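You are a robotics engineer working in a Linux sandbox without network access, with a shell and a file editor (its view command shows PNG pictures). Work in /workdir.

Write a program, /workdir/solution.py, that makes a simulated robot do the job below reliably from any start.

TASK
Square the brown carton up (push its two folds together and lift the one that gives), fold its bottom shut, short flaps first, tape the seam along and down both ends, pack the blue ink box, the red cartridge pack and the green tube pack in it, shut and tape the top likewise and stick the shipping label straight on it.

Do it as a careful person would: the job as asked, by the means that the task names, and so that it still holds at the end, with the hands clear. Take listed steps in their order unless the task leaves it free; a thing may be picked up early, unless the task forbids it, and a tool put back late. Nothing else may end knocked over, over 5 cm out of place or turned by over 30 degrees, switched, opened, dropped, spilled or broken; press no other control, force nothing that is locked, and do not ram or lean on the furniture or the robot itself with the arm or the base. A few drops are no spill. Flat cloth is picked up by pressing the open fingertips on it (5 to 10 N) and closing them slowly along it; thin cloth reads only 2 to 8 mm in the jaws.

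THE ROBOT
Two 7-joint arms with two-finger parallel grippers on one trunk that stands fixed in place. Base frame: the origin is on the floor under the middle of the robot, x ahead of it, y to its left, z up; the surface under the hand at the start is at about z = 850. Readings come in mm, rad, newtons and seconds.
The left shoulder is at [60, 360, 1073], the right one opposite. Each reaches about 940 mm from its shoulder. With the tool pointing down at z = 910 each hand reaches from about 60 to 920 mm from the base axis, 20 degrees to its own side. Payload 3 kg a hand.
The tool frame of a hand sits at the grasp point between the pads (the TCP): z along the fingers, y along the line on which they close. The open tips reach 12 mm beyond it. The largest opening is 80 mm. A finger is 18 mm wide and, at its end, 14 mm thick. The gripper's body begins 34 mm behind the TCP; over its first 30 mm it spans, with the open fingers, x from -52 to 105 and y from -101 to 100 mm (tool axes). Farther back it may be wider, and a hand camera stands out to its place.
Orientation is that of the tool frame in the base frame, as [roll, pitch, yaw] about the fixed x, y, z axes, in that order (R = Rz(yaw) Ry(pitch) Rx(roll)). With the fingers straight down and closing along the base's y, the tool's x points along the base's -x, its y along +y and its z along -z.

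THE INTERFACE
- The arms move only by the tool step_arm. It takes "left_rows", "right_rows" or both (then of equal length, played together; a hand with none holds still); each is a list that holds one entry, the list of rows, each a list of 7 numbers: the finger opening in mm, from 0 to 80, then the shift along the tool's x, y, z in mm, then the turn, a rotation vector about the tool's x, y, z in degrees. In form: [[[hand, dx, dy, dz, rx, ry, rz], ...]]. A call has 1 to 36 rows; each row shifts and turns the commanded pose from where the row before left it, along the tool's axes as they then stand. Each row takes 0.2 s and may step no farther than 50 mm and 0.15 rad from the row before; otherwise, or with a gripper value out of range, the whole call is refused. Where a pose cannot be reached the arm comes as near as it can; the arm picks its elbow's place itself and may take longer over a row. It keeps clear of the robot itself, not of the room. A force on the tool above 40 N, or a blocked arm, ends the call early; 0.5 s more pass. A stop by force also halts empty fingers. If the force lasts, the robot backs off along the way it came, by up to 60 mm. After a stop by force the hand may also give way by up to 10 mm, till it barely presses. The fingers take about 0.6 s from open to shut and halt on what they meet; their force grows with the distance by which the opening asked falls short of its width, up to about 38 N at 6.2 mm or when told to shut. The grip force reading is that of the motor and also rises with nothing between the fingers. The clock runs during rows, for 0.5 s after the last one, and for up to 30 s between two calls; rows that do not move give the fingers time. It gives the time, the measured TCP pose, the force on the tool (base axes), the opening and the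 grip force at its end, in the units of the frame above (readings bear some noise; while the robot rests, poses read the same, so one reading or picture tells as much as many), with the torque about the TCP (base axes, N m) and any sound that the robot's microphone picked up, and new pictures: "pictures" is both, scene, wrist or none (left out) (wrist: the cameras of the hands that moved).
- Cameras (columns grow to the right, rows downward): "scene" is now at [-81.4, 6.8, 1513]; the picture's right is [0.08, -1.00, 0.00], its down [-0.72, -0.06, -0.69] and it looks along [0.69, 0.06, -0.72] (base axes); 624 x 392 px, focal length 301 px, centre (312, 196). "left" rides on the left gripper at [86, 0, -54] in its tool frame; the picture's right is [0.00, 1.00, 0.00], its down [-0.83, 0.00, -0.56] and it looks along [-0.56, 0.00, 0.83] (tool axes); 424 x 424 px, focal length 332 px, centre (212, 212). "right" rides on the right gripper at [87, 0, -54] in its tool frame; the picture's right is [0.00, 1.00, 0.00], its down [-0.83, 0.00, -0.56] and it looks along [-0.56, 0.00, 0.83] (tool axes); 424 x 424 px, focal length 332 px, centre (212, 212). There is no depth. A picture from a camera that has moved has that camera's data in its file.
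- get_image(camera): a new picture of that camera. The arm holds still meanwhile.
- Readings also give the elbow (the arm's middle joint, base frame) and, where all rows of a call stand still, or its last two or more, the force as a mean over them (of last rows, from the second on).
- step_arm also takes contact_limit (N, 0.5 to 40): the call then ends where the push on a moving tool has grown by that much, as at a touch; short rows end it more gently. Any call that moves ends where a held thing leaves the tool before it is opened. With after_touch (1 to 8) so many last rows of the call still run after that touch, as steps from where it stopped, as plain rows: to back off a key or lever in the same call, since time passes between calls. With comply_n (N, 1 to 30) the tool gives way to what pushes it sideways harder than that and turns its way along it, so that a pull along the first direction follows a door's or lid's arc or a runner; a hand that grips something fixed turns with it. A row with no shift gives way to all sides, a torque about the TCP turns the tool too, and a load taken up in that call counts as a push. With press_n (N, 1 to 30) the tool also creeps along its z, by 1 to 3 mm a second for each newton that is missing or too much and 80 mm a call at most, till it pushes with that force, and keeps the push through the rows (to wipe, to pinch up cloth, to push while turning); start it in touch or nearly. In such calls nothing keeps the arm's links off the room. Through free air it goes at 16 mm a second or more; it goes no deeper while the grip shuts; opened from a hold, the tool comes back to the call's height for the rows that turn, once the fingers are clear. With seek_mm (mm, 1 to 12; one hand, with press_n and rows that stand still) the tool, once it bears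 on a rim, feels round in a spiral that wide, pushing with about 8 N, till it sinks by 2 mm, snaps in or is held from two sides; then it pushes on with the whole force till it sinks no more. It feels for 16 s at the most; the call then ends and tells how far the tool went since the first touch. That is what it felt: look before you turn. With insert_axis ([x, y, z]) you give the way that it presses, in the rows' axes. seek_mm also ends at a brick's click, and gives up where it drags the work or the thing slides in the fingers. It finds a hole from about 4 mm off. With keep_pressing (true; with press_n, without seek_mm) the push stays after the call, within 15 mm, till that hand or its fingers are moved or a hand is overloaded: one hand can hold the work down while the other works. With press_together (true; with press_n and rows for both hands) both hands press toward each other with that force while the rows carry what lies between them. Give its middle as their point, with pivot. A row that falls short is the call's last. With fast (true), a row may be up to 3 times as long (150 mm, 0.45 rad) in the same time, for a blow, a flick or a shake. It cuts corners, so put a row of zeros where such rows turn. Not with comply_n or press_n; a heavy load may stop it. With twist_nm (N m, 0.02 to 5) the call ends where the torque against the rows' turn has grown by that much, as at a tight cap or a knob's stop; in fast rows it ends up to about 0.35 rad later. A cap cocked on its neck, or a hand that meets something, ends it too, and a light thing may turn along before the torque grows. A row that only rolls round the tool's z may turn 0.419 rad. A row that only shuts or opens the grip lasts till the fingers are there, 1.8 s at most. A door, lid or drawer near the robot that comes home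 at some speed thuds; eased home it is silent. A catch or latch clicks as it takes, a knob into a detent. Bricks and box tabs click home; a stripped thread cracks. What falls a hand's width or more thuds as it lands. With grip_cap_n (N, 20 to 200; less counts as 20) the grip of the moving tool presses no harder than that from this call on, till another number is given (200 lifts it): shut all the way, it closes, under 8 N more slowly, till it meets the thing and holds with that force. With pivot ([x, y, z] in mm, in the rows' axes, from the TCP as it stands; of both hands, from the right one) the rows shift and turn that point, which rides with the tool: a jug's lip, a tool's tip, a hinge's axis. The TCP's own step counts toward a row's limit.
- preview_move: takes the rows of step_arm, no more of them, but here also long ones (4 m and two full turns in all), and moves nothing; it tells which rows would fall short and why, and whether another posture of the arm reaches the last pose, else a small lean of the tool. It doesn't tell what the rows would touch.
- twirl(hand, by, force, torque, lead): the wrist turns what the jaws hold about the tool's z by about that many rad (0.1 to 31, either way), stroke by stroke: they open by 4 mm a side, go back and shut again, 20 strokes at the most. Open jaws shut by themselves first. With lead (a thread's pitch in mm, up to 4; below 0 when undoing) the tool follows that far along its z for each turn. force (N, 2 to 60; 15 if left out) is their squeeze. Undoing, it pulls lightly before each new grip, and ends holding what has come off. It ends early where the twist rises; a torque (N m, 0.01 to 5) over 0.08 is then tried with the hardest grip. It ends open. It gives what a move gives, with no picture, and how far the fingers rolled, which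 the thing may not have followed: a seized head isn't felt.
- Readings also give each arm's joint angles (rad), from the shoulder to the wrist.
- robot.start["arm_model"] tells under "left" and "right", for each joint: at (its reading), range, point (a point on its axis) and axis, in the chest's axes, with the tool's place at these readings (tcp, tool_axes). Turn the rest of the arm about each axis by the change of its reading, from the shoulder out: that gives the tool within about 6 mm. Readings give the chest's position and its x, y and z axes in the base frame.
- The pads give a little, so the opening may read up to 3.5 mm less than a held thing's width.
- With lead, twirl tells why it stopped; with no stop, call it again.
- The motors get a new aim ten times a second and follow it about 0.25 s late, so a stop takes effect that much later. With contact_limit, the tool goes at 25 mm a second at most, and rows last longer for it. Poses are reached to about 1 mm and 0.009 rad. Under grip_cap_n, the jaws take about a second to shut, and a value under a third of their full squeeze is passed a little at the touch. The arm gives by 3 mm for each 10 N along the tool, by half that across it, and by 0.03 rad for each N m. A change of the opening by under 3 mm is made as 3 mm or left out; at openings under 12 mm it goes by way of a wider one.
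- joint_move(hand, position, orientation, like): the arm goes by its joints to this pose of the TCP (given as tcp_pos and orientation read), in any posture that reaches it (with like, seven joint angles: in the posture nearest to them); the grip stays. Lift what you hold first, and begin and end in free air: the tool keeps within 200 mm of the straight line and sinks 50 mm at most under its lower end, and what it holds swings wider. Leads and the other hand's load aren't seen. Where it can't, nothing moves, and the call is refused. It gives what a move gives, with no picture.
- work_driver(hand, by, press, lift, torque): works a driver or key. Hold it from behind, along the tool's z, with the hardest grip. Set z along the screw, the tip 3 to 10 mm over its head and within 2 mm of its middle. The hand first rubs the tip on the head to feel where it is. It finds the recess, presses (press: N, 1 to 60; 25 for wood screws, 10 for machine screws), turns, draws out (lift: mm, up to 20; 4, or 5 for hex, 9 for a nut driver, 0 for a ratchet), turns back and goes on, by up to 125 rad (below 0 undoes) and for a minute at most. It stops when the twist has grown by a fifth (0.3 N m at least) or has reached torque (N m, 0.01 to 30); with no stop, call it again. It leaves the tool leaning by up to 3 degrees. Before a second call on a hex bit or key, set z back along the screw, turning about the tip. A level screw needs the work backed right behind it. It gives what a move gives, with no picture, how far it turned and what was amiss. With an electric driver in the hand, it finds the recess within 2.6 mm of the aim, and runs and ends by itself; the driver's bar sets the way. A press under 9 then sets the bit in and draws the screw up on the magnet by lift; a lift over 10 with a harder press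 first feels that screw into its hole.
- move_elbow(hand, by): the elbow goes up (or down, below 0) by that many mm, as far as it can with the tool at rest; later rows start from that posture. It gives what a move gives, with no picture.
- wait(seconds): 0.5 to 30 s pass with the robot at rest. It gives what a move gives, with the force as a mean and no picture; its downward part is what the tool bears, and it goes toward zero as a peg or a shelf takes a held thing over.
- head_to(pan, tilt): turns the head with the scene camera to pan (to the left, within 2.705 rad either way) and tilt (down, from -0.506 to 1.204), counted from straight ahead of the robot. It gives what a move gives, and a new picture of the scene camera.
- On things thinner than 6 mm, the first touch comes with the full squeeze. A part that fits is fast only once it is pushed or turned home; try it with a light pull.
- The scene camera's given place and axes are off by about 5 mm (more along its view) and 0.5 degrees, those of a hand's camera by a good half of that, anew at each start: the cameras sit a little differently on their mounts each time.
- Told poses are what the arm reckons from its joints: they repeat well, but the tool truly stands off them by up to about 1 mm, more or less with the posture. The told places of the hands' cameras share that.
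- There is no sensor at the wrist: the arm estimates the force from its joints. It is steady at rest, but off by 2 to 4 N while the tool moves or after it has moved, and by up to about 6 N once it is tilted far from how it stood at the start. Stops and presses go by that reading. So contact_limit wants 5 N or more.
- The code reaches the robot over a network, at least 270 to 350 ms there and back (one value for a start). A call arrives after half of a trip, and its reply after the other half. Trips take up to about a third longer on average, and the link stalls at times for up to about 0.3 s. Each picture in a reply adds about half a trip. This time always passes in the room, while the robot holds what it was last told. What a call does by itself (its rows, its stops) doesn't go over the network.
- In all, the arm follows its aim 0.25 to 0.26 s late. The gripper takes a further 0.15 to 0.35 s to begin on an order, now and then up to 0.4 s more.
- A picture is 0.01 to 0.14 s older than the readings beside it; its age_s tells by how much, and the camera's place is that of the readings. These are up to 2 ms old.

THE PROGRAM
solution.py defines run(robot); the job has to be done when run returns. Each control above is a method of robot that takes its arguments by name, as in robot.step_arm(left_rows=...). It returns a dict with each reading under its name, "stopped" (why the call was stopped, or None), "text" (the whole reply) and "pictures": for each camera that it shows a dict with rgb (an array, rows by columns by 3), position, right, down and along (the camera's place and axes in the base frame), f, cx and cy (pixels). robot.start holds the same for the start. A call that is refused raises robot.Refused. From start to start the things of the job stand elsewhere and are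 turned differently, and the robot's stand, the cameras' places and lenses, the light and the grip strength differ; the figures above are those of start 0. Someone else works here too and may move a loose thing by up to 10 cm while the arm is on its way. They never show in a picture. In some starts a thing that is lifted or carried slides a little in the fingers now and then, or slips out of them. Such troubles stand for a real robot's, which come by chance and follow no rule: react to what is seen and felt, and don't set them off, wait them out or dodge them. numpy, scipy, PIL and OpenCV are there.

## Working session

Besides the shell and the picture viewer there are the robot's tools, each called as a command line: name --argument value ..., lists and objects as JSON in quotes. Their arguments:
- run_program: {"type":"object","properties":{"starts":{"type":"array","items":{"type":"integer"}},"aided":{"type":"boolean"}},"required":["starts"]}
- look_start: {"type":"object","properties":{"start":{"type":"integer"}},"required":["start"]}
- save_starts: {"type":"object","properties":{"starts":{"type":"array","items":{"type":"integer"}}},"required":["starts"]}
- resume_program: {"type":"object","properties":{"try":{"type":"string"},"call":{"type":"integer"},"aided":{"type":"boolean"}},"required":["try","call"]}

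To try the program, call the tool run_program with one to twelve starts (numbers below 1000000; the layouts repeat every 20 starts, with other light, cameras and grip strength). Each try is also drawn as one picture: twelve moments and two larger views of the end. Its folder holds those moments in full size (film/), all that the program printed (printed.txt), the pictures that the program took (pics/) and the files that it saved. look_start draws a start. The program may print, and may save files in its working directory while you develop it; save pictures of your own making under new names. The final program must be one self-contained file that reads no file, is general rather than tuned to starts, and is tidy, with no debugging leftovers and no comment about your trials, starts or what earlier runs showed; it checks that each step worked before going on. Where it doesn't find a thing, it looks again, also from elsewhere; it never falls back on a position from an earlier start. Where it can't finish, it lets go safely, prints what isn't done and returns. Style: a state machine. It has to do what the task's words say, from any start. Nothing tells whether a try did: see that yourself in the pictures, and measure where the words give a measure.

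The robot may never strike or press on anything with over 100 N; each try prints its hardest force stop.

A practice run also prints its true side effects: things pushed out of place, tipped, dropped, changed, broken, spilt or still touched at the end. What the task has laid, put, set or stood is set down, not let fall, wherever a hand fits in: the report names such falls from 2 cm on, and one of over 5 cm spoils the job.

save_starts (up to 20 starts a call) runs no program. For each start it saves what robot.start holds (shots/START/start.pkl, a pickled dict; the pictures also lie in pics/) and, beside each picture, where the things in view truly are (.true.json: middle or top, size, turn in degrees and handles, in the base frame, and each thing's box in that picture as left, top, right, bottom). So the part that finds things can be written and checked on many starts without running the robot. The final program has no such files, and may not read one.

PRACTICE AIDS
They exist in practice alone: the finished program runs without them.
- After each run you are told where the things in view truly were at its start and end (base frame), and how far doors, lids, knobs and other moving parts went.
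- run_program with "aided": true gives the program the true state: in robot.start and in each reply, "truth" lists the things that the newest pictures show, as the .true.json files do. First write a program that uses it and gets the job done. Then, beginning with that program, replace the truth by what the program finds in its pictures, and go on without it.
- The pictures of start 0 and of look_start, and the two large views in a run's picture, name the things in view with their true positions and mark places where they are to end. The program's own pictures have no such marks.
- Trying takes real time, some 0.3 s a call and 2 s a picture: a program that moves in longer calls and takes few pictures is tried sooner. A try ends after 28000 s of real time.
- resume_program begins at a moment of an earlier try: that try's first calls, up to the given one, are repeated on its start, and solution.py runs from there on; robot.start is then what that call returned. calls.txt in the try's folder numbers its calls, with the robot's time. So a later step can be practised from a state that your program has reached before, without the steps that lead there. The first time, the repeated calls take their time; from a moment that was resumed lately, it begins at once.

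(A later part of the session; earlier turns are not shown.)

```bash
cd /workdir && cat dev/p_job.py
```

```text
# --------------------------------------------------------------------------- the job

class Job:
    """A state machine: each state is a method that does one step, checks it and names the next state."""

    def __init__(self, robot):
        self.arms = Arms(robot)
        self.cameras = Cameras(self.arms)
        self.bench = Bench()
        self.rim = RIM_BOTTOM
        self.unpacked = list(PACKS)
        self.grip = self.gun_rest = self.pack_rest = self.pinch = None
        self.retry, self.setbacks = self.look_around, 0
        self.undone = ["square the carton up", "shut and tape its bottom", *(f"pack the {name}" for name in PACKS),
                       "shut and tape its top", "stick the label on"]

    # ---- looking

    def survey(self, *needed):
        """Find the things on the table with the arms out of the way; turn the head for what is missing."""
        self.arms.park()
        missing = set(self.bench.things)
        for pan, tilt in ((0.0, 0.8), (0.4, 0.85), (-0.4, 0.85), (0.0, 0.6)):
            self.arms.call("head_to", pan=pan, tilt=tilt)
            view = self.cameras.look("scene")
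            if self.bench.table is None:
                self.bench.table = view.table()
            for name in sorted(missing):
                pose = view.find(self.bench.things[name].shape, self.bench.things[name].yaws)
                if pose is not None:
                    x, y, yaw = spot(pose)
                    self.bench.where[name] = on_table(x, y, wrap(yaw, 180) if name == CARTON else yaw)
                    missing.remove(name)
            if not missing & set(needed):
                return
        raise Trouble("not found: " + ", ".join(sorted(missing & set(needed))))

    def sight(self, name, stance, least=0.6, forms=()):
        """Measure a thing's pose with the hand cameras, from a stance that follows it if it has moved.

        Of several forms that it may have, the one that fits best is kept.
        """
        forms = forms or [self.bench.things[name]]
        for _ in range(4):
            guess = self.bench.where[name]
            self.travel(paths(guess, [stance]), 80)
            views = [self.cameras.look(hand) for hand in stance]
            fits = [(form, [(view, view.fit(form.shape, guess, 16)) for view in views]) for form in forms]
            form, seen = max(fits, key=lambda f: sum(view.score(f[0].shape, pose) for view, pose in f[1]))
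            self.matches = [view.match(form.shape, pose) for view, pose in seen]    # DBG
            if min(view.match(form.shape, pose) for view, pose in seen) < least:
                self.survey(name)
                continue
            pose = blend(seen[0][1], seen[-1][1], 0.5)
            self.bench.things[name], self.bench.where[name] = form, pose
            if close(pose, guess, 30, 15):
                return pose
        raise Trouble(f"the {name} does not show clearly")

    def travel(self, goals, opening=None):
        """Go up, across and down to the start of each path, then along it."""
        ways = {}
        for hand, path in goals.items():
            start, end = self.arms.aim[hand], path[0]
            ways[hand] = [raised(start, end[2, 3]), raised(end, min(start[2, 3], 1090))] + path
        self.arms.move(ways, opening=opening, settle=2)

    def sight_lying_carton(self):
        return self.sight(CARTON, hands_looking(190, 150, 4, -15), forms=LYING_CARTONS)

    def sight_carton(self, *forms):
        return self.sight(CARTON, hands_looking(200, self.rim + 175, 10), forms=forms)

    # ---- squaring up

    def look_around(self):
        self.survey(*THINGS)
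        return self.make_room

    def make_room(self):
        """Slide the flat carton under the fingertips till both folds are free."""
        for _ in range(3):
            start = self.sight_lying_carton()
            goal = place_for_squaring(self.bench)
            if close(start, goal, 1, 1) or self.bench.things[CARTON] is not LYING_CARTONS[0]:
                break

            def resting(height):
                return hands_looking(105, height + 12, 0)

            self.travel(paths(start, [resting(120), resting(22)]), 16)
            self.arms.move(paths(start, [resting(5.5)]), 2)
            self.arms.move(paths(goal, [resting(5.5)]), 8, settle=1)
            self.arms.move(paths(goal, [resting(20), resting(60)]), 10)
        return self.square_up

    def square_up(self):
        """Push the folds together, lift the upper one, stand the tube up and bend it past square."""
        flat = self.sight_lying_carton()
        ajar = self.bench.things[CARTON].angle
        stand = place_for_standing(self.bench)

        def play(keys, count):
            keys = [key for pair in zip(keys, keys[1:]) for key in steps(*pair, count)]
            self.arms.move({hand: [blend(flat, stand, share) @ hands_at_folds(lift, max(angle, ajar), *rest)[hand]
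                                   for share, lift, angle, *rest in keys] for hand in HANDS}, settle=1)

        self.travel(paths(flat, [hands_at_folds(lift, ajar, squeeze=-8) for lift in (110, 55)]), 16)
        self.arms.move(paths(flat, [hands_at_folds(0, ajar, squeeze=-7)]), 5, contact_limit=15)
        self.arms.move(paths(flat, [hands_at_folds(0, ajar)]), 3)
        play(OPENING_KEYS, 5)
        view = self.cameras.look(RIGHT)
        log('   NOTE opened', [int(view.score(form.shape, flat) / 1000) for form in LYING_CARTONS])    # DBG
        if max(LYING_CARTONS, key=lambda form: view.score(form.shape, flat)).angle < 20:
            raise Trouble("the fold has not come up")
        play(STANDING_KEYS, 10)
        self.arms.move({hand: [at(0, 20 * SIDE[hand], 170) @ self.arms.aim[hand]] for hand in HANDS})
        self.bench.things[CARTON] = carton_thing(RIM_BOTTOM)
        self.bench.where[CARTON] = stand @ rz(43)
        return self.done(self.set_for_taping)

    def set_for_taping(self):
        """Lift the carton between both hands to where it can be shut and taped."""
        start = self.sight_carton()
        goal = place_for_taping(self.bench, self.rim)
        if not close(start, goal, 1, 1):
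            self.travel(paths(start, [hands_at_flanks(self.rim, 125, 155), hands_at_flanks(self.rim, 110)]), 80)
            self.arms.move(paths(start, [hands_at_flanks(self.rim, 90), hands_at_flanks(self.rim, 76)]), 4)
            self.arms.move({hand: [blend(start, goal, share) @ hands_at_flanks(self.rim, 76, 3)[hand]
                                   for share in np.linspace(0, 1, 14)] for hand in HANDS}, 15)
            self.arms.move(paths(goal, [hands_at_flanks(self.rim, 76), hands_at_flanks(self.rim, 90)]), 4)
            self.arms.move(paths(goal, [hands_at_flanks(self.rim, 130, 155)]))
            self.bench.where[CARTON] = goal
        return self.fold_short_flaps

    # ---- shutting and taping

    def creases(self):
        return self.bench.where[CARTON] @ at(z=self.rim)

    def work(self, stances, step=40.0, **options):
        self.arms.move(paths(self.creases(), stances), step, **options)

    def fold_short_flaps(self):
        """Fold both short flaps in; the left hand stays on them.

        The fingers stroke down each flap as it folds, which keeps the light carton from sliding away.
        """
        self.arms.park()
        self.sight_carton()
        self.travel(paths(self.creases(), [{**at_far_flap(128, 124, 12), **at_near_flap(138, 104)}]))
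        self.work([{**at_far_flap(128, 72, 12), **at_near_flap(138, 72)}], 15)
        self.work([{**at_far_flap(*on_flap(END, np.interp(share, (0, 0.4, 1), (72, 60, 66)), 90 * share), 12 - 12 * share),
                    **at_near_flap(*on_flap(END, max(58, 72 - 40 * share), min(112 * share, 93), 5 - 3.4 * share))}
                   for share in np.linspace(0, 1, 18)], 7)
        self.work([at_near_flap(65, 19), at_near_flap(135, 49), at_near_flap(135, 74, -170)])
        return self.fold_long_flaps

    def fold_long_flaps(self):
        """Fold the right long flap and then the left one; the left hand stays on the seam."""
        for hand in (RIGHT, LEFT):
            self.arms.rise([hand], TABLE + self.rim + 120, 25)
            self.work([at_long_flap(hand, 130, 110), at_long_flap(hand, 125, 75)], opening=80)
            self.work([at_long_flap(hand, *on_flap(FLANK, np.interp(angle, (-12, 57), (72, 50)), angle))
                       for angle in range(-18, 91, 6)] + [at_long_flap(hand, 26.6, -1)], 7)
            self.retry = self.inspect_seam
        self.work([at_long_flap(LEFT, 28, 15), at_long_flap(LEFT, 60, 70), astride_seam(45, 85)], 25, opening=50)
        self.work([astride_seam(42, 50)] + [astride_seam(*on_flap(FLANK, 52, angle)) for angle in steps(42, 90, 8)]
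                  + [astride_seam(25, -1), astride_seam(25, -3.5)], 7)
        self.work([at_long_flap(RIGHT, 26.6, 15), at_long_flap(RIGHT, 70, 50)], 20)
        self.sight(CARTON, {RIGHT: hands_looking(220, self.rim + 110, 15, 20)[RIGHT]}, 0.5, self.shut_or_ajar())
        if self.bench.things[CARTON].angle < 90:
            raise Trouble("the long flaps are not down")
        return self.take_gun

    def shut_or_ajar(self):
        return carton_thing(self.rim, 90, 90), carton_thing(self.rim, 50, 90)

    def pick_gun(self):
        self.arms.park([RIGHT])
        gun = self.sight(GUN, {RIGHT: at(30, 0, 140) @ DOWN})
        self.grip = grip_on_gun(self.bench)
        self.arms.move({RIGHT: [at(z=32) @ gun @ self.grip]}, opening=50)
        self.arms.move({RIGHT: [gun @ self.grip]}, 5, settle=1, contact_limit=15)
        self.arms.grip(RIGHT, 0)
        if not self.holds_gun():
            raise Trouble("the tape gun's handle is not in the fingers")
        if self.gun_rest is None:
            self.gun_rest = gun
        self.arms.move({RIGHT: [at(z=height) @ gun @ self.grip for height in (4, 12, 26, 45, 120)]}, 25)

    def holds_gun(self):
        return 17 < self.arms.gap(RIGHT) < 36

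    def gauge_gun(self):
        """See whether the handle has slid in the fingers, and allow for that."""
        rear, front = placed(inv(self.arms.pose(RIGHT)), self.cameras.look(RIGHT).bar(22))
        slope = (front[2] - rear[2]) / (rear[0] - front[0])
        grip = at(*GUN_GRIP) @ DOWN @ ry(-0.4 - bearing((1, slope))) @ at(z=-11.8 - rear[2] - slope * rear[0])
        log('   NOTE gun', self.arms.reading['right_gripper_force'], gun_truth(), placed(inv(grip), ROLLER) - placed(inv(self.grip), ROLLER))    # DBG
        if np.linalg.norm(placed(inv(grip), ROLLER) - placed(inv(self.grip), ROLLER)) > 7:
            self.grip = grip

    def take_gun(self):
        self.pick_gun()
        self.work([{RIGHT: gun_at(100, 45, 0, -170) @ self.grip}], 30, settle=2)
        self.gauge_gun()
        if apart(self.grip, DOWN)[1] > 9:
            raise Trouble("the tape gun has turned in the fingers")
        if self.arms.aim[LEFT][2, 3] > TABLE + self.rim + 30:
            raise Trouble("the seam is no longer held")
        return self.tape

    def roll(self, keys, step=5.0):
        """Take the roller through places, each given as along, height and tilt."""
        way = [key for a, b in zip(keys, keys[1:]) for key in steps(a, b, 1 + int(abs(a[2] - b[2]) // 4))]
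        self.work([{RIGHT: gun_at(*key) @ self.grip} for key in [keys[0]] + way], step, settle=1)
        if self.arms.gap(RIGHT) > 25:
            raise Trouble("the tape gun has caught on something")

    def bear(self, key, nudge, newtons):
        """Nudge the roller on till it bears on the carton with that force, or as hard as the grip allows."""
        way = self.creases()[:3, [0, 2]] @ np.sign(nudge)
        self.roll([key])
        free, gap = self.arms.force(RIGHT), self.arms.gap(RIGHT)
        for _ in range(15):
            key = np.add(key, (*nudge, 0))
            self.roll([key])
            if (free - self.arms.force(RIGHT)) @ way > newtons or self.arms.gap(RIGHT) > gap + 0.8:
                log('   NOTE bear', key, free - self.arms.force(RIGHT), self.arms.gap(RIGHT), self.arms.heard.count('rip'))    # DBG
                return key
        raise Trouble("the roller does not meet the carton")

    def tape(self):
        """Run the gun up the far end, along the seam and down the near end, and cut the tape off there."""
        self.roll([(142, 35, 12), (140, -50, 20)], 25)
        self.arms.heard = ""
        far, _, _ = self.bear((133, -50, 20), (-2, 0), 5.5)
        self.roll([(far, -50, 20), (far, -6, 18), (far + 3, 16, 14), (112, 26, 10)])
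        if "rip" not in self.arms.heard:
            raise Trouble("the tape has not taken hold")
        _, top, _ = self.bear((100, 26, 8), (0, -2), 6)
        self.roll([(100, top, 8), (10, top, 5)])
        self.arms.rise([LEFT], TABLE + self.rim + 40, 10)
        self.work([astride_seam(40, 50, -100), astride_seam(150, 60, -100), at_long_flap(LEFT, 100, 50, -10, 55),
                   at_long_flap(LEFT, 58, 15, -10, 55)], 25)
        self.work([at_long_flap(LEFT, 58, -2, -10, 55)], 3, opening=80)
        self.roll([(10, top, 5), (-40, top, -20), (-103, top - 2, -46), (-120, top + 2, -50), (-134, 4, -52)])
        near, _, _ = self.bear((-134, -12, -52), (2, 0), 5)
        self.roll([(near, -12, -52), (near, -50, -52)])
        log('   NOTE heard', self.arms.heard.replace('heard: ', ' '))    # DBG
        self.arms.heard = ""
        for tilt in range(-46, -33, 2):
            self.roll([(near, -50, tilt)] * 2)
            if "snap" in self.arms.heard:
                break
        log('   NOTE cut', tilt, self.arms.heard, gun_truth())    # DBG
        self.roll([(-145, -50, tilt)])
        self.roll([(-145, -50, tilt), (-150, 60, -15)], 25)
        return self.return_gun

    def lay_gun_down(self):
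        self.gauge_gun()
        rest = self.gun_rest @ self.grip
        self.arms.move({RIGHT: [at(z=130) @ rest, at(z=25) @ rest]}, 30)
        self.arms.move({RIGHT: [rest]}, 4, settle=1)
        self.arms.grip(RIGHT, 50)
        self.bench.where[GUN], self.gun_rest = self.gun_rest, None

    def return_gun(self):
        self.work([{RIGHT: gun_at(0, 60, 0, -190) @ self.grip}])
        self.lay_gun_down()
        self.arms.park()
        return self.inspect_seam

    def inspect_seam(self):
        """The flaps must stay down by themselves, with tape all along the seam."""
        self.sight_carton(*self.shut_or_ajar())
        snap('seam', LEFT, RIGHT)    # DBG
        self.travel(paths(self.bench.where[CARTON] @ rz(-50), [hands_looking(200, self.rim + 90, -5)]))    # DBG
        snap('ends', LEFT, RIGHT, 'scene')    # DBG
        self.travel(paths(self.bench.where[CARTON], [hands_looking(200, self.rim + 175, 10)]))    # DBG
        if self.bench.things[CARTON].angle < 90:
            return self.again(self.fold_long_flaps, "the seam is not taped")
        return self.done(self.turn_over if self.rim == RIM_BOTTOM else self.peel_label)

    # ---- packing

    def turn_over(self):
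        start = self.sight_carton()
        goal = place_for_packing(self.bench)

        def play(keys, count, step=40.0):
            keys = [key for pair in zip(keys, keys[1:]) for key in steps(*pair, count)]
            self.arms.move({hand: [blend(start, goal, key[0]) @ hands_turning(*key[1:])[hand] for key in keys]
                            for hand in HANDS}, step)

        self.travel(paths(start, [hands_turning(115, 150, 0, 45), hands_turning(90, 0, 0, 45)]), 80)
        self.arms.move(paths(start, [hands_turning(74, 0, 0, 45)]), 3)
        play([(0, 74, 0, 0, 45), (0, 74, 117, 0, 60), (1, 74, 117, 60, 90), (1, 74, 117, 120, 90),
              (1, 74, 117, 180, 112), (1, 74, 8, 180, 112)], 11)
        play([(1, 74, 8, 180, 112), (1, 74, -3, 180, 112), (1, 90, -3, 180, 112), (1, 120, 150, 180, 112)], 4)
        self.rim = RIM_TOP
        self.bench.things[CARTON], self.bench.where[CARTON] = carton_thing(RIM_TOP), goal
        self.retry = self.spread_flaps
        self.arms.park()
        return self.spread_flaps

    def spread_flaps(self):
        """Bend the long flaps outward, out of the packing hand's way."""
        self.sight_carton()
        self.work([within_long_flaps(90, 130), within_long_flaps(62, 100)])
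        self.work([within_long_flaps(62, 60)]
                  + [within_long_flaps(*on_flap(FLANK, 60, -angle, -HALF_BOARD)) for angle in range(0, 73, 6)], 8)
        self.work([within_long_flaps(115, 50), within_long_flaps(115, 130)], 20)
        self.bench.things[CARTON] = SPREAD_CARTON
        self.sight_carton()
        self.arms.park()
        return self.take_pack

    def take_pack(self):
        self.retry = self.take_pack
        name = self.unpacked[0]
        width = PACKS[name][1]
        place = self.bench.where[name]
        grip = on_pack(name, self.sight(name, {LEFT: inv(place) @ at(z=95) @ on_pack(name, place) @ ry(-8)}, 0.1))
        opening = cheapest((width + 22, width + 14, width + 8), lambda gap: -gap,
                           lambda gap: self.bench.crowding(hand_points(grip, gap), 6, name))
        self.arms.move({LEFT: [at(z=30) @ grip]}, opening=opening, settle=1)
        self.arms.move({LEFT: [grip]}, 5, settle=1, contact_limit=15)
        self.arms.grip(LEFT, 0)
        if abs(self.arms.gap(LEFT) - width + 1) > 4:
            raise Trouble(f"the {name} is not in the fingers")
        self.pack_rest = grip
        snap('pack0', LEFT)    # DBG
        self.arms.move({LEFT: [at(z=height) @ grip for height in (10, 30, 230)]})
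        return self.stow_pack

    def stow_pack(self):
        """The blue box goes across the far end, the red pack in the middle and the green one on that."""
        name = self.unpacked[0]
        along, height, roll = {BLUE: (16, 50, 14), RED: (0, 34, 0), GREEN: (0, 60, 0)}[name]
        self.work([in_carton(along, 260, roll)], settle=2)
        snap('pack1', LEFT)    # DBG
        self.work([in_carton(along, height + 15, roll)], 10)
        self.work([in_carton(along, height, roll)], 4, settle=1)
        self.arms.grip(LEFT, PACKS[name][1] + 10)
        self.pack_rest = None
        if name == BLUE:
            self.work([in_carton(along, 85, roll), in_carton(-along, 85, -roll)], 10)
            self.arms.grip(LEFT, 0)
            self.work([in_carton(-along, 48, -roll), in_carton(0, 45)], 6)
            for opening in (20, 35, 50, 65, 80):
                self.work([in_carton(0, 45)], opening=opening)
            along = roll = 0
        self.work([in_carton(along, 260, roll)], 15, settle=2)
        snap('pack2', LEFT)    # DBG
        self.unpacked.pop(0)
        del self.bench.things[name], self.bench.where[name]
        return self.done(self.take_pack if self.unpacked else self.raise_flaps)

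    def raise_flaps(self):
        """Bend the long flaps back till they stand nearly upright by themselves."""
        self.arms.park()
        self.sight_carton()
        self.work([outside_long_flaps(175, 110), outside_long_flaps(150, 38)])
        self.work([outside_long_flaps(*on_flap(FLANK, 50, angle)) for angle in range(-51, -8, 6)], 7)
        self.work([outside_long_flaps(100, 60), outside_long_flaps(150, 120)], 20)
        self.bench.things[CARTON] = carton_thing(RIM_TOP, -9)
        return self.set_for_taping

    # ---- the label

    def peel_label(self):
        """Lift the label's free end with the lower finger, pinch it and peel the label off its feeder."""
        place = self.bench.where[LABEL]
        x, y, _ = spot(place)
        far = np.hypot(x - 60, y + 360) > 740
        view = on_table(x, y, bearing((x - 60, y + 360))) @ (at(-60, 0, 205) @ lean(0, 15) if far else at(0, 0, 205) @ DOWN)
        label = self.sight(LABEL, {RIGHT: inv(place) @ view}, 0.5)
        yaw, side, joints = grip_on_label(self.arms, label)
        log('  label grip', yaw, side, np.round(joints, 2).tolist())    # DBG
        self.pinch = yaw, side

        def pose(x, z):
            return label @ at(x, 0, z) @ pinching(40, *self.pinch)

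        self.arms.rise([RIGHT], 1130)
        self.arms.swing(RIGHT, pose(-52, 180), joints)
        self.arms.move({RIGHT: [pose(-52, 63)]}, 30, opening=40)
        self.arms.move({RIGHT: [pose(-19, 61), pose(-19, 75)]}, 5, settle=2)
        self.arms.grip(RIGHT, 0)
        snap('label0', RIGHT)    # DBG
        self.arms.move({RIGHT: [pose(-14, 96), pose(8, 140)]}, 4)
        self.arms.move({RIGHT: [pose(8, 210)]}, 10, settle=2)
        snap('label1', RIGHT)    # DBG
        return self.stick_label

    def stick_label(self):
        """Set the hanging edge on the carton, lay the label down from it, let go and press it on."""
        def pose(angle, radius=75.0):
            return at(50 - radius * cos(angle), -25, HALF_BOARD + radius * sin(angle)) @ pinching(45, *self.pinch)

        self.work([{RIGHT: pose(60, 130)}], 25, settle=2)
        snap('label2', RIGHT, LEFT)    # DBG
        self.work([{RIGHT: pose(59, 85)}], 15)
        self.work([{RIGHT: pose(angle)} for angle in (59, 59, 59, 52, 45, 38, 30, 22, 15, 8, 2)], 4, settle=2)
        normal = np.array([sin(45), 0, cos(45)])
        self.work([{RIGHT: at(*8 * normal) @ pose(2)}], 3, opening=16, settle=4)
        self.work([{RIGHT: at(*up * normal) @ pose(2) @ at(z=-back)} for up, back in ((5, 12), (2, 30), (2, 60))], 3)
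        self.arms.park()
        return self.press_label

    def press_label(self):
        def pose(along, height):
            return {RIGHT: at(along, -25, height + 12) @ DOWN}

        self.travel(paths(self.creases(), [pose(0, 130)]), 80)
        snap('label3', RIGHT, LEFT)    # DBG
        for along in (31, -7, -45):
            self.work([pose(along, 25)], opening=24)
            self.work([pose(along, 6), pose(along, 3), pose(along, 0), pose(along, 0)], 4)
            self.work([pose(along, 25)], 8)
        self.travel(paths(self.creases(), [pose(0, 130)]), 80)
        snap('label4', RIGHT)    # DBG
        self.arms.park()
        return self.done(None)

    # ---- going on, trying again and giving up

    def done(self, state):
        """One part of the job is done; the next begins with that state."""
        self.undone.pop(0)
        self.retry, self.setbacks = state, 0
        return state

    def again(self, state, why):
        print(f"Could not yet {self.undone[0]}: {why}.")
        log('AGAIN', why)    # DBG
        self.setbacks += 1
        return state if self.setbacks <= 4 else self.give_up

    def let_go(self):
        """Put back what is in the fingers, and take both hands clear."""
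        if self.gun_rest is not None and self.holds_gun():
            along = placed(inv(self.creases()) @ self.arms.aim[RIGHT] @ inv(self.grip), ROLLER)[0]
            clear = at(np.sign(along) * 20, 0, 90) @ self.arms.aim[RIGHT]
            self.arms.move({RIGHT: [clear, at(y=min(0, -230 - clear[1, 3])) @ clear]}, 15)
            self.lay_gun_down()
        if self.pack_rest is not None and self.arms.gap(LEFT) > 20:
            self.arms.rise([LEFT], 1110, 15)
            self.travel({LEFT: [at(z=25) @ self.pack_rest]})
            self.arms.move({LEFT: [at(z=3) @ self.pack_rest]}, 4, settle=1)
            self.arms.grip(LEFT, self.arms.gap(LEFT) + 10)
        self.pack_rest = None
        self.arms.park()

    def recover(self):
        self.let_go()
        self.survey()
        if self.gun_rest is not None:
            self.pick_gun()
            self.lay_gun_down()
            self.arms.park()
        return self.retry

    def give_up(self):
        try:
            self.let_go()
        except Trouble as trouble:
            print(f"Could not take the hands clear: {trouble}.")

    def run(self, state):
        while state:
            try:
                state = state()
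            except Trouble as trouble:
                state = self.again(self.recover, trouble)
        print("Not done: " + ", ".join(self.undone) + "." if self.undone else "The job is done.")


def run(robot):
    job = Job(robot)
    job.run(job.look_around)
```

```bash
cd /workdir && cat dev/p_geo.py dev/p_vis.py dev/p_things.py
```

```text
"""Erect, tape, pack, seal and label a carton with two arms.

Lengths are in mm and angles in degrees.  Poses are 4 x 4 matrices in the base frame.
"""
import collections
import functools
import itertools

import cv2
import numpy as np
from scipy.spatial.transform import Rotation

LEFT, RIGHT = HANDS = ("left", "right")
SIDE = {LEFT: 1, RIGHT: -1}
TABLE = 850.0


class Trouble(Exception):
    """A step did not go as it should."""


# --------------------------------------------------------------------------- geometry

inv = np.linalg.inv


def at(x=0.0, y=0.0, z=0.0):
    pose = np.eye(4)
    pose[:3, 3] = x, y, z
    return pose


def about(axis, angle):
    i, j = (axis + 1) % 3, (axis + 2) % 3
    pose = np.eye(4)
    pose[i, i] = pose[j, j] = cos(angle)
    pose[j, i], pose[i, j] = sin(angle), -sin(angle)
    return pose


def rx(angle):
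    return about(0, angle)


def ry(angle):
    return about(1, angle)


def rz(angle):
    return about(2, angle)


def sin(angle):
    return np.sin(np.radians(angle))


def cos(angle):
    return np.cos(np.radians(angle))


def wrap(angle, period=360.0):
    return (angle + period / 2) % period - period / 2


def bearing(vector):
    return float(np.degrees(np.arctan2(vector[1], vector[0])))


def on_table(x, y, yaw):
    return at(x, y, TABLE) @ rz(yaw)


def raised(pose, height):
    return at(z=max(0.0, height - pose[2, 3])) @ pose


def spot(pose):
    """The x, y and yaw of a pose."""
    return np.array([pose[0, 3], pose[1, 3], bearing(pose[:, 0])])


def placed(pose, points):
    return np.asarray(points, float) @ pose[:3, :3].T + pose[:3, 3]


def turn_between(a, b):
    """The rotation vector, in a's axes and in degrees, that turns a into b."""
    return np.degrees(Rotation.from_matrix(a[:3, :3].T @ b[:3, :3]).as_rotvec())


def apart(a, b):
    """The distance and the angle between two poses."""
    return np.linalg.norm(a[:3, 3] - b[:3, 3]), np.linalg.norm(turn_between(a, b))


def close(a, b, distance, angle):
    d, t = apart(a, b)
    return d <= distance and t <= angle


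def blend(a, b, share):
    pose = at(*(a[:3, 3] + share * (b[:3, 3] - a[:3, 3])))
    pose[:3, :3] = a[:3, :3] @ Rotation.from_rotvec(np.radians(share * turn_between(a, b))).as_matrix()
    return pose


def steps(start, end, count):
    """Evenly spaced values after start, up to and with end."""
    return list(np.linspace(start, end, count + 1)[1:])


def lean(heading, tilt):
    """Fingers tilted from straight down toward a heading, the camera behind them."""
    return rz(heading) @ ry(180 - tilt)


def block(xs, ys, zs):
    return np.array(list(itertools.product(xs, ys, zs)), float)


def cloud(*spans):
    """Points 25 mm apart at most throughout a box."""
    return block(*(np.linspace(low, high, 2 + int(abs(high - low) // 25)) for low, high in spans))


def drum(x, y, radius, zs):
    return np.array([(x + radius * cos(a), y + radius * sin(a), z) for a in range(0, 360, 15) for z in zs])


def inside(polygon, point):
    """How far a point lies within the polygon, seen from above."""
    return cv2.pointPolygonTest(polygon, (float(point[0]), float(point[1])), True)


# --------------------------------------------------------------------------- vision

TABLE_HUE = np.array([-0.18, -0.24])    # log(red / green), log(blue / green)
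FINGERTIPS = np.array([0.0, 29.2, 100.6])    # in a hand camera's axes
PAD_SPAN = 76.0


class View:
    """A picture, sorted into colours, in which the outlines of known shapes are fitted.

    A shape is a list of layers, each a colour and the convex parts that show in it.
    """

    def __init__(self, picture, cast=(0.0, 0.0), offset=(0.0, 0.0, 0.0)):
        self.axes = np.array([picture["right"], picture["down"], picture["along"]], float)
        self.eye = np.array(picture["position"], float) + offset @ self.axes
        self.focal = picture["f"]
        self.middle = np.array([picture["cx"], picture["cy"]]) - 0.5
        self.rgb = rgb = cv2.GaussianBlur(np.asarray(picture["rgb"], np.float32), (0, 0), 0.7)
        logs = np.log(rgb + 6)
        self.hue = logs[..., [0, 2]] - logs[..., [1]] - np.float32(cast)
        self.light = rgb.max(axis=2)
        r, b = self.hue[..., 0], self.hue[..., 1]
        lit = self.light > 16
        self.masks = {
            "table": lit & (r < -0.05) & (r > -0.42) & (b < -0.03) & (b > -0.5),
            "card": lit & (r > 0.02) & (r < 0.72) & (b < -0.24) & (r - b > 0.42),
            "gun": lit & (r > 0.5) & (b < -0.06) & (r + b > 0.3),
            "red": lit & (r > 0.45) & (b > -0.06),
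            "green": lit & (r < -0.4) & (b < -0.35),
            "blue": lit & (r < -0.2) & (b > 0.12) & (b - r > 0.5),
        }
        coloured = np.any(list(self.masks.values()), axis=0)
        self.masks["tape"] = self.masks["card"] & (r - b > 0.95)
        ground = self.masks["table"].astype(np.float32)
        overall = ((ground * self.light).sum() + 120) / (ground.sum() + 1)
        level = (cv2.blur(ground * self.light, (101, 101)) + 0.1 * overall) / (cv2.blur(ground, (101, 101)) + 0.1)
        self.masks["white"] = ~coloured & (self.light > level)
        for printed in ("red", "green", "blue", "white"):
            solid = cv2.morphologyEx(self.masks[printed].astype(np.uint8), cv2.MORPH_CLOSE, np.ones((7, 7)))
            self.masks[printed] = cv2.morphologyEx(solid, cv2.MORPH_OPEN, np.ones((3, 3))) > 0
        self.masks["dark"] = ~self.masks["white"] & (~coloured | (self.light < 0.55 * level))
        self.weights = {}

    def cast(self):
        """How far this camera's colours are off, judged by the table top."""
        ground = self.hue[self.masks["table"] & (self.light > 60)]
        return np.median(ground, axis=0) - TABLE_HUE if len(ground) > 15000 else None

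    def offset(self):
        """How far a hand camera sits off its told place, judged by the open fingertips."""
        zoom, top, width = 3, 275, 130
        tips = []
        for half in (self.light[top:, :width], self.light[top:, :-width - 1:-1]):
            shade = np.sqrt(cv2.resize(half, None, fx=zoom, fy=zoom, interpolation=cv2.INTER_CUBIC).clip(0, 130))
            down, inward = np.gradient(cv2.GaussianBlur(shade, (0, 0), zoom))
            front = np.roll(cv2.blur(-down, (20 * zoom, 1)), 20 * zoom, axis=1).clip(0)
            pad = np.roll(cv2.blur(inward, (1, 10 * zoom)), -26 * zoom, axis=0).clip(0)
            tips.append(np.array(np.unravel_index(np.argmax(front * pad), shade.shape)) / zoom)
        (row_a, in_a), (row_b, in_b) = tips
        seen = np.array([(in_a - in_b) / 2, top + (row_a + row_b) / 2 - self.middle[1], self.focal])
        offset = FINGERTIPS - seen * PAD_SPAN / (self.light.shape[1] - in_a - in_b)
        return offset if abs(row_a - row_b) < 8 and np.abs(offset).max() < 12 else None

    def bar(self, width):
        """Two points along a red bar of that width which the camera's own hand holds."""
        rows = np.arange(0, 261, 4)
        reddening = np.gradient(cv2.GaussianBlur(self.hue[..., 0].clip(-0.1, 0.35), (0, 0), 4), axis=1)
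        sharpness = np.linalg.norm(np.gradient(cv2.GaussianBlur(np.sqrt(self.rgb), (0, 0), 0.7), axis=1), axis=2)
        edges, spans = reddening * np.sqrt(sharpness), 0
        halves = np.array(list(itertools.product(range(40, 210), range(15, 110))))
        for side in (-1, 1):
            columns = np.round(self.middle[0] + side * np.linspace(*halves.T, len(rows))).astype(int)
            spans = spans + halves[np.argmin(side * edges[rows[:, None], columns].sum(axis=0))]
        return [self.eye + (0, row - self.middle[1], self.focal) @ self.axes * width / span
                for row, span in zip(rows[[0, -1]], spans)]

    def pixels(self, points):
        seen = (np.asarray(points, float) - self.eye) @ self.axes.T
        return self.middle + self.focal * seen[..., :2] / np.maximum(seen[..., 2:], 5.0)

    def point(self, pixel, z):
        ray = np.append((np.asarray(pixel) - self.middle) / self.focal, 1.0) @ self.axes
        return self.eye + ray * (z - self.eye[2]) / min(ray[2], -1e-3)

    def outline(self, parts, pose):
        canvas = np.zeros(self.light.shape, np.uint8)
        for part in parts:
            corners = np.round(self.pixels(placed(pose, part)) * 16).astype(np.int32)
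            cv2.fillConvexPoly(canvas, cv2.convexHull(corners), 1, shift=4)
        return canvas

    def weight(self, colour):
        """1 where the colour shows, -1 on the background, about 0 on what may stand in front."""
        if colour not in self.weights:
            other = np.where(self.masks["table"] | self.masks["card"] | (colour in ("white", "dark")), -1.0, -0.1)
            if colour in ("red", "green", "blue", "dark"):
                other[self.masks["white"]] = 0.3    # print and glare
            self.weights[colour] = np.where(self.masks[colour], 1.0, other).astype(np.float32)
        return self.weights[colour]

    def score(self, shape, pose):
        total = 0.0
        for colour, parts in shape:
            area = self.outline(parts, pose)
            total += cv2.mean(self.weight(colour), area)[0] * cv2.countNonZero(area)
        return total

    def share(self, colour, parts, pose):
        """The share of the parts' outline that has the colour."""
        area = self.outline(parts, pose) > 0
        return float(self.masks[colour][area].mean()) if area.sum() > 5 else 0.0

    def match(self, shape, pose):
        """From -1 to 1: how well the shape shows at the pose."""
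        area = sum(cv2.countNonZero(self.outline(parts, pose)) for _, parts in shape)
        return self.score(shape, pose) / max(area, 50)

    def table(self):
        """The corners of the table top, as far as it shows."""
        ground = cv2.morphologyEx(self.masks["table"].astype(np.uint8), cv2.MORPH_OPEN, np.ones((7, 7)))
        patches, _ = cv2.findContours(ground, cv2.RETR_EXTERNAL, cv2.CHAIN_APPROX_SIMPLE)
        if not patches:
            raise Trouble("the table is not in sight")
        largest = max(map(cv2.contourArea, patches))
        corners = cv2.convexHull(np.vstack([p for p in patches if cv2.contourArea(p) > 0.01 * largest]))
        return np.array([self.point(corner, TABLE)[:2] for corner in corners[:, 0]], np.float32)

    def find(self, shape, yaws):
        """The best pose of the shape anywhere on the table, or None."""
        colour, parts = shape[0]
        middle = np.mean([part.mean(axis=0) for part in parts], axis=0)
        blobs = cv2.morphologyEx(self.masks[colour].astype(np.uint8), cv2.MORPH_OPEN, np.ones((2, 2)))
        _, _, stats, centres = cv2.connectedComponentsWithStats(blobs)
        table = self.table()
        found = []
        for area, centre in zip(stats[1:, cv2.CC_STAT_AREA], centres[1:]):
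            x, y, _ = self.point(centre, TABLE + middle[2])
            seeds = [on_table(x, y, yaw) @ at(-middle[0], -middle[1]) for yaw in yaws]
            expected = cv2.countNonZero(self.outline(parts, seeds[0]))
            if 0.15 * expected < area < 2.5 * expected and inside(table, (x, y)) > -40:
                found += [self.fit(shape, seed, 16, 2) for seed in seeds]
        found = [pose for pose in found if inside(table, pose[:, 3]) > -40]
        if not found:
            return None
        pose = self.fit(shape, max(found, key=lambda p: self.match(shape, p)), 2)
        return pose if self.match(shape, pose) > 0.3 else None

    def fit(self, shape, pose, first=8.0, last=0.25, free=(0, 1, 5)):
        """Nudge the pose till the shape fits best.

        free names the ways it may go: 0 to 2 shift it along its own axes, 3 to 5 turn it about them.
        """
        size = max(np.linalg.norm(part, axis=1).max() for _, parts in shape for part in parts)
        moves = sorted((m for m in itertools.product((-1, 0, 1), repeat=len(free)) if any(m)), key=np.count_nonzero)
        best, step = self.score(shape, pose), first
        while step >= last:
            for move in moves:
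                nudge = np.zeros(6)
                nudge[list(free)] = step * np.array(move)
                a, b, c = nudge[3:] * 75 / size
                trial = pose @ at(*nudge[:3]) @ rx(a) @ ry(b) @ rz(c)
                worth = self.score(shape, trial)
                if worth > best:
                    best, pose = worth, trial
                    moves.insert(0, moves.pop(moves.index(move)))
                    break
            else:
                step /= 2
        return pose


# --------------------------------------------------------------------------- the things of the job

# shape: what the cameras see.  solids: the room it takes, each as x, y, half length, half width,
# corner radius and height.  yaws: the turns from which a search starts.  angle: how far it is folded.
Thing = collections.namedtuple("Thing", "shape solids yaws angle", defaults=[0.0])

CARTON, GUN, LABEL, LEAFLET = "carton", "tape gun", "shipping label", "leaflet"
BLUE, RED, GREEN = "blue ink box", "red cartridge pack", "green tube pack"
PACKS = {BLUE: (128, 44, 44), RED: (95, 55, 34), GREEN: (105, 52, 26)}

END, FLANK = 111.6, 76.6        # from the carton's middle to the creases of its short and long flaps
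HALF_BOARD = 1.6
FLAP = 76.0
RIM_BOTTOM, RIM_TOP = 182.0, 107.6      # height of the upper creases, bottom up and top up
ROLLER, GUN_GRIP = np.array([235.0, -33.0, 29.0]), np.array([57.0, 0.0, 29.0])    # in the gun's frame


def pack_thing(name):
    length, width, height = PACKS[name]
    box = block((-length / 2, length / 2), (-width / 2, width / 2), (0, height))
    return Thing([(name.split()[0], [box])], [(0, 0, length / 2, width / 2, 0, height)], (0, 45, 90, 135))


@functools.cache
def carton_thing(rim, long_flaps=0.0, short_flaps=0.0):
    """The squared carton, x along its seam; the upper flaps lean inward by the given angles."""
    parts = [block((1 - END, END - 1), (1 - FLANK, FLANK - 1), (3,))] if rim == RIM_TOP else []
    for turn in (0, 90, 180, 270):
        out, half, top, angle = (FLANK, END, rim, long_flaps) if turn % 180 else (END, FLANK, rim - 4, short_flaps)
        crease = rz(turn) @ at(out - 1, 0, top)
        parts.append(placed(crease, block((0,), (1 - half, half - 1), (3 - top, 0))))
        parts.append(placed(crease @ ry(-angle), block((0,), (2 - half, half - 2), (0, FLAP - 1))))
    room = (0, 0, END, FLANK - FLAP * sin(min(long_flaps, 0)), HALF_BOARD, rim + FLAP)
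    return Thing([("card", parts)], [room], (0, 45, 90, 135), long_flaps)


def lying_carton(angle):
    """The carton on its side with its walls at that angle to each other, the lower fold to the left."""
    skew, top = 75 * cos(angle), 4.5 + 150 * sin(angle)
    corners = (skew + 110, 3), (skew + 110, 8), (110 - skew, top), (-110 - skew, top), (skew - 110, 3)
    parts = [np.array([(x, y * size, z) for x in (-half, half) for y, z in corners]) for half, size in ((129, 0.984), (50, 1.005))]
    return Thing([("card", parts)], [(0, 0, 129, 111 + skew, 0, top + 2)], (-45, 0, 45, 90), angle)


LYING_CARTONS = [lying_carton(angle) for angle in (2, 9, 16, 23, 30, 37)]
SPREAD_CARTON = carton_thing(RIM_TOP, -34)

THINGS = {
    CARTON: LYING_CARTONS[0],
    # x from the handle toward the roller
    GUN: Thing([("gun", [block((-60, 67), (-11, 11), (13, 45)), drum(125, 25, 38, (58,))])],
               [(4, 0, 64, 11, 0, 45), (126, 25, 0, 0, 55, 58), (212, -22, 36, 24, 0, 58)], range(0, 360, 45)),
    # on its feeder, x from the free end inward
    LABEL: Thing([("white", [block((-57, 57), (-38, 38), (75,))]), ("dark", [block((-28, 85), (-54, 54), (0, 72))])],
                 [(26, 0, 59, 60, 0, 75), (0, 0, 57, 38, 0, 75)], range(0, 360, 45)),
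    # x from its foot backward
    LEAFLET: Thing([("white", [placed(ry(27), block((0,), (-210, 210), (0, 297)))])],
                   [(97 + back, 0, 97, 210, 0, top) for back, top in ((0, 70), (30, 130), (60, 265))], (-40, 0, 40)),
    **{name: pack_thing(name) for name in PACKS},
}
```

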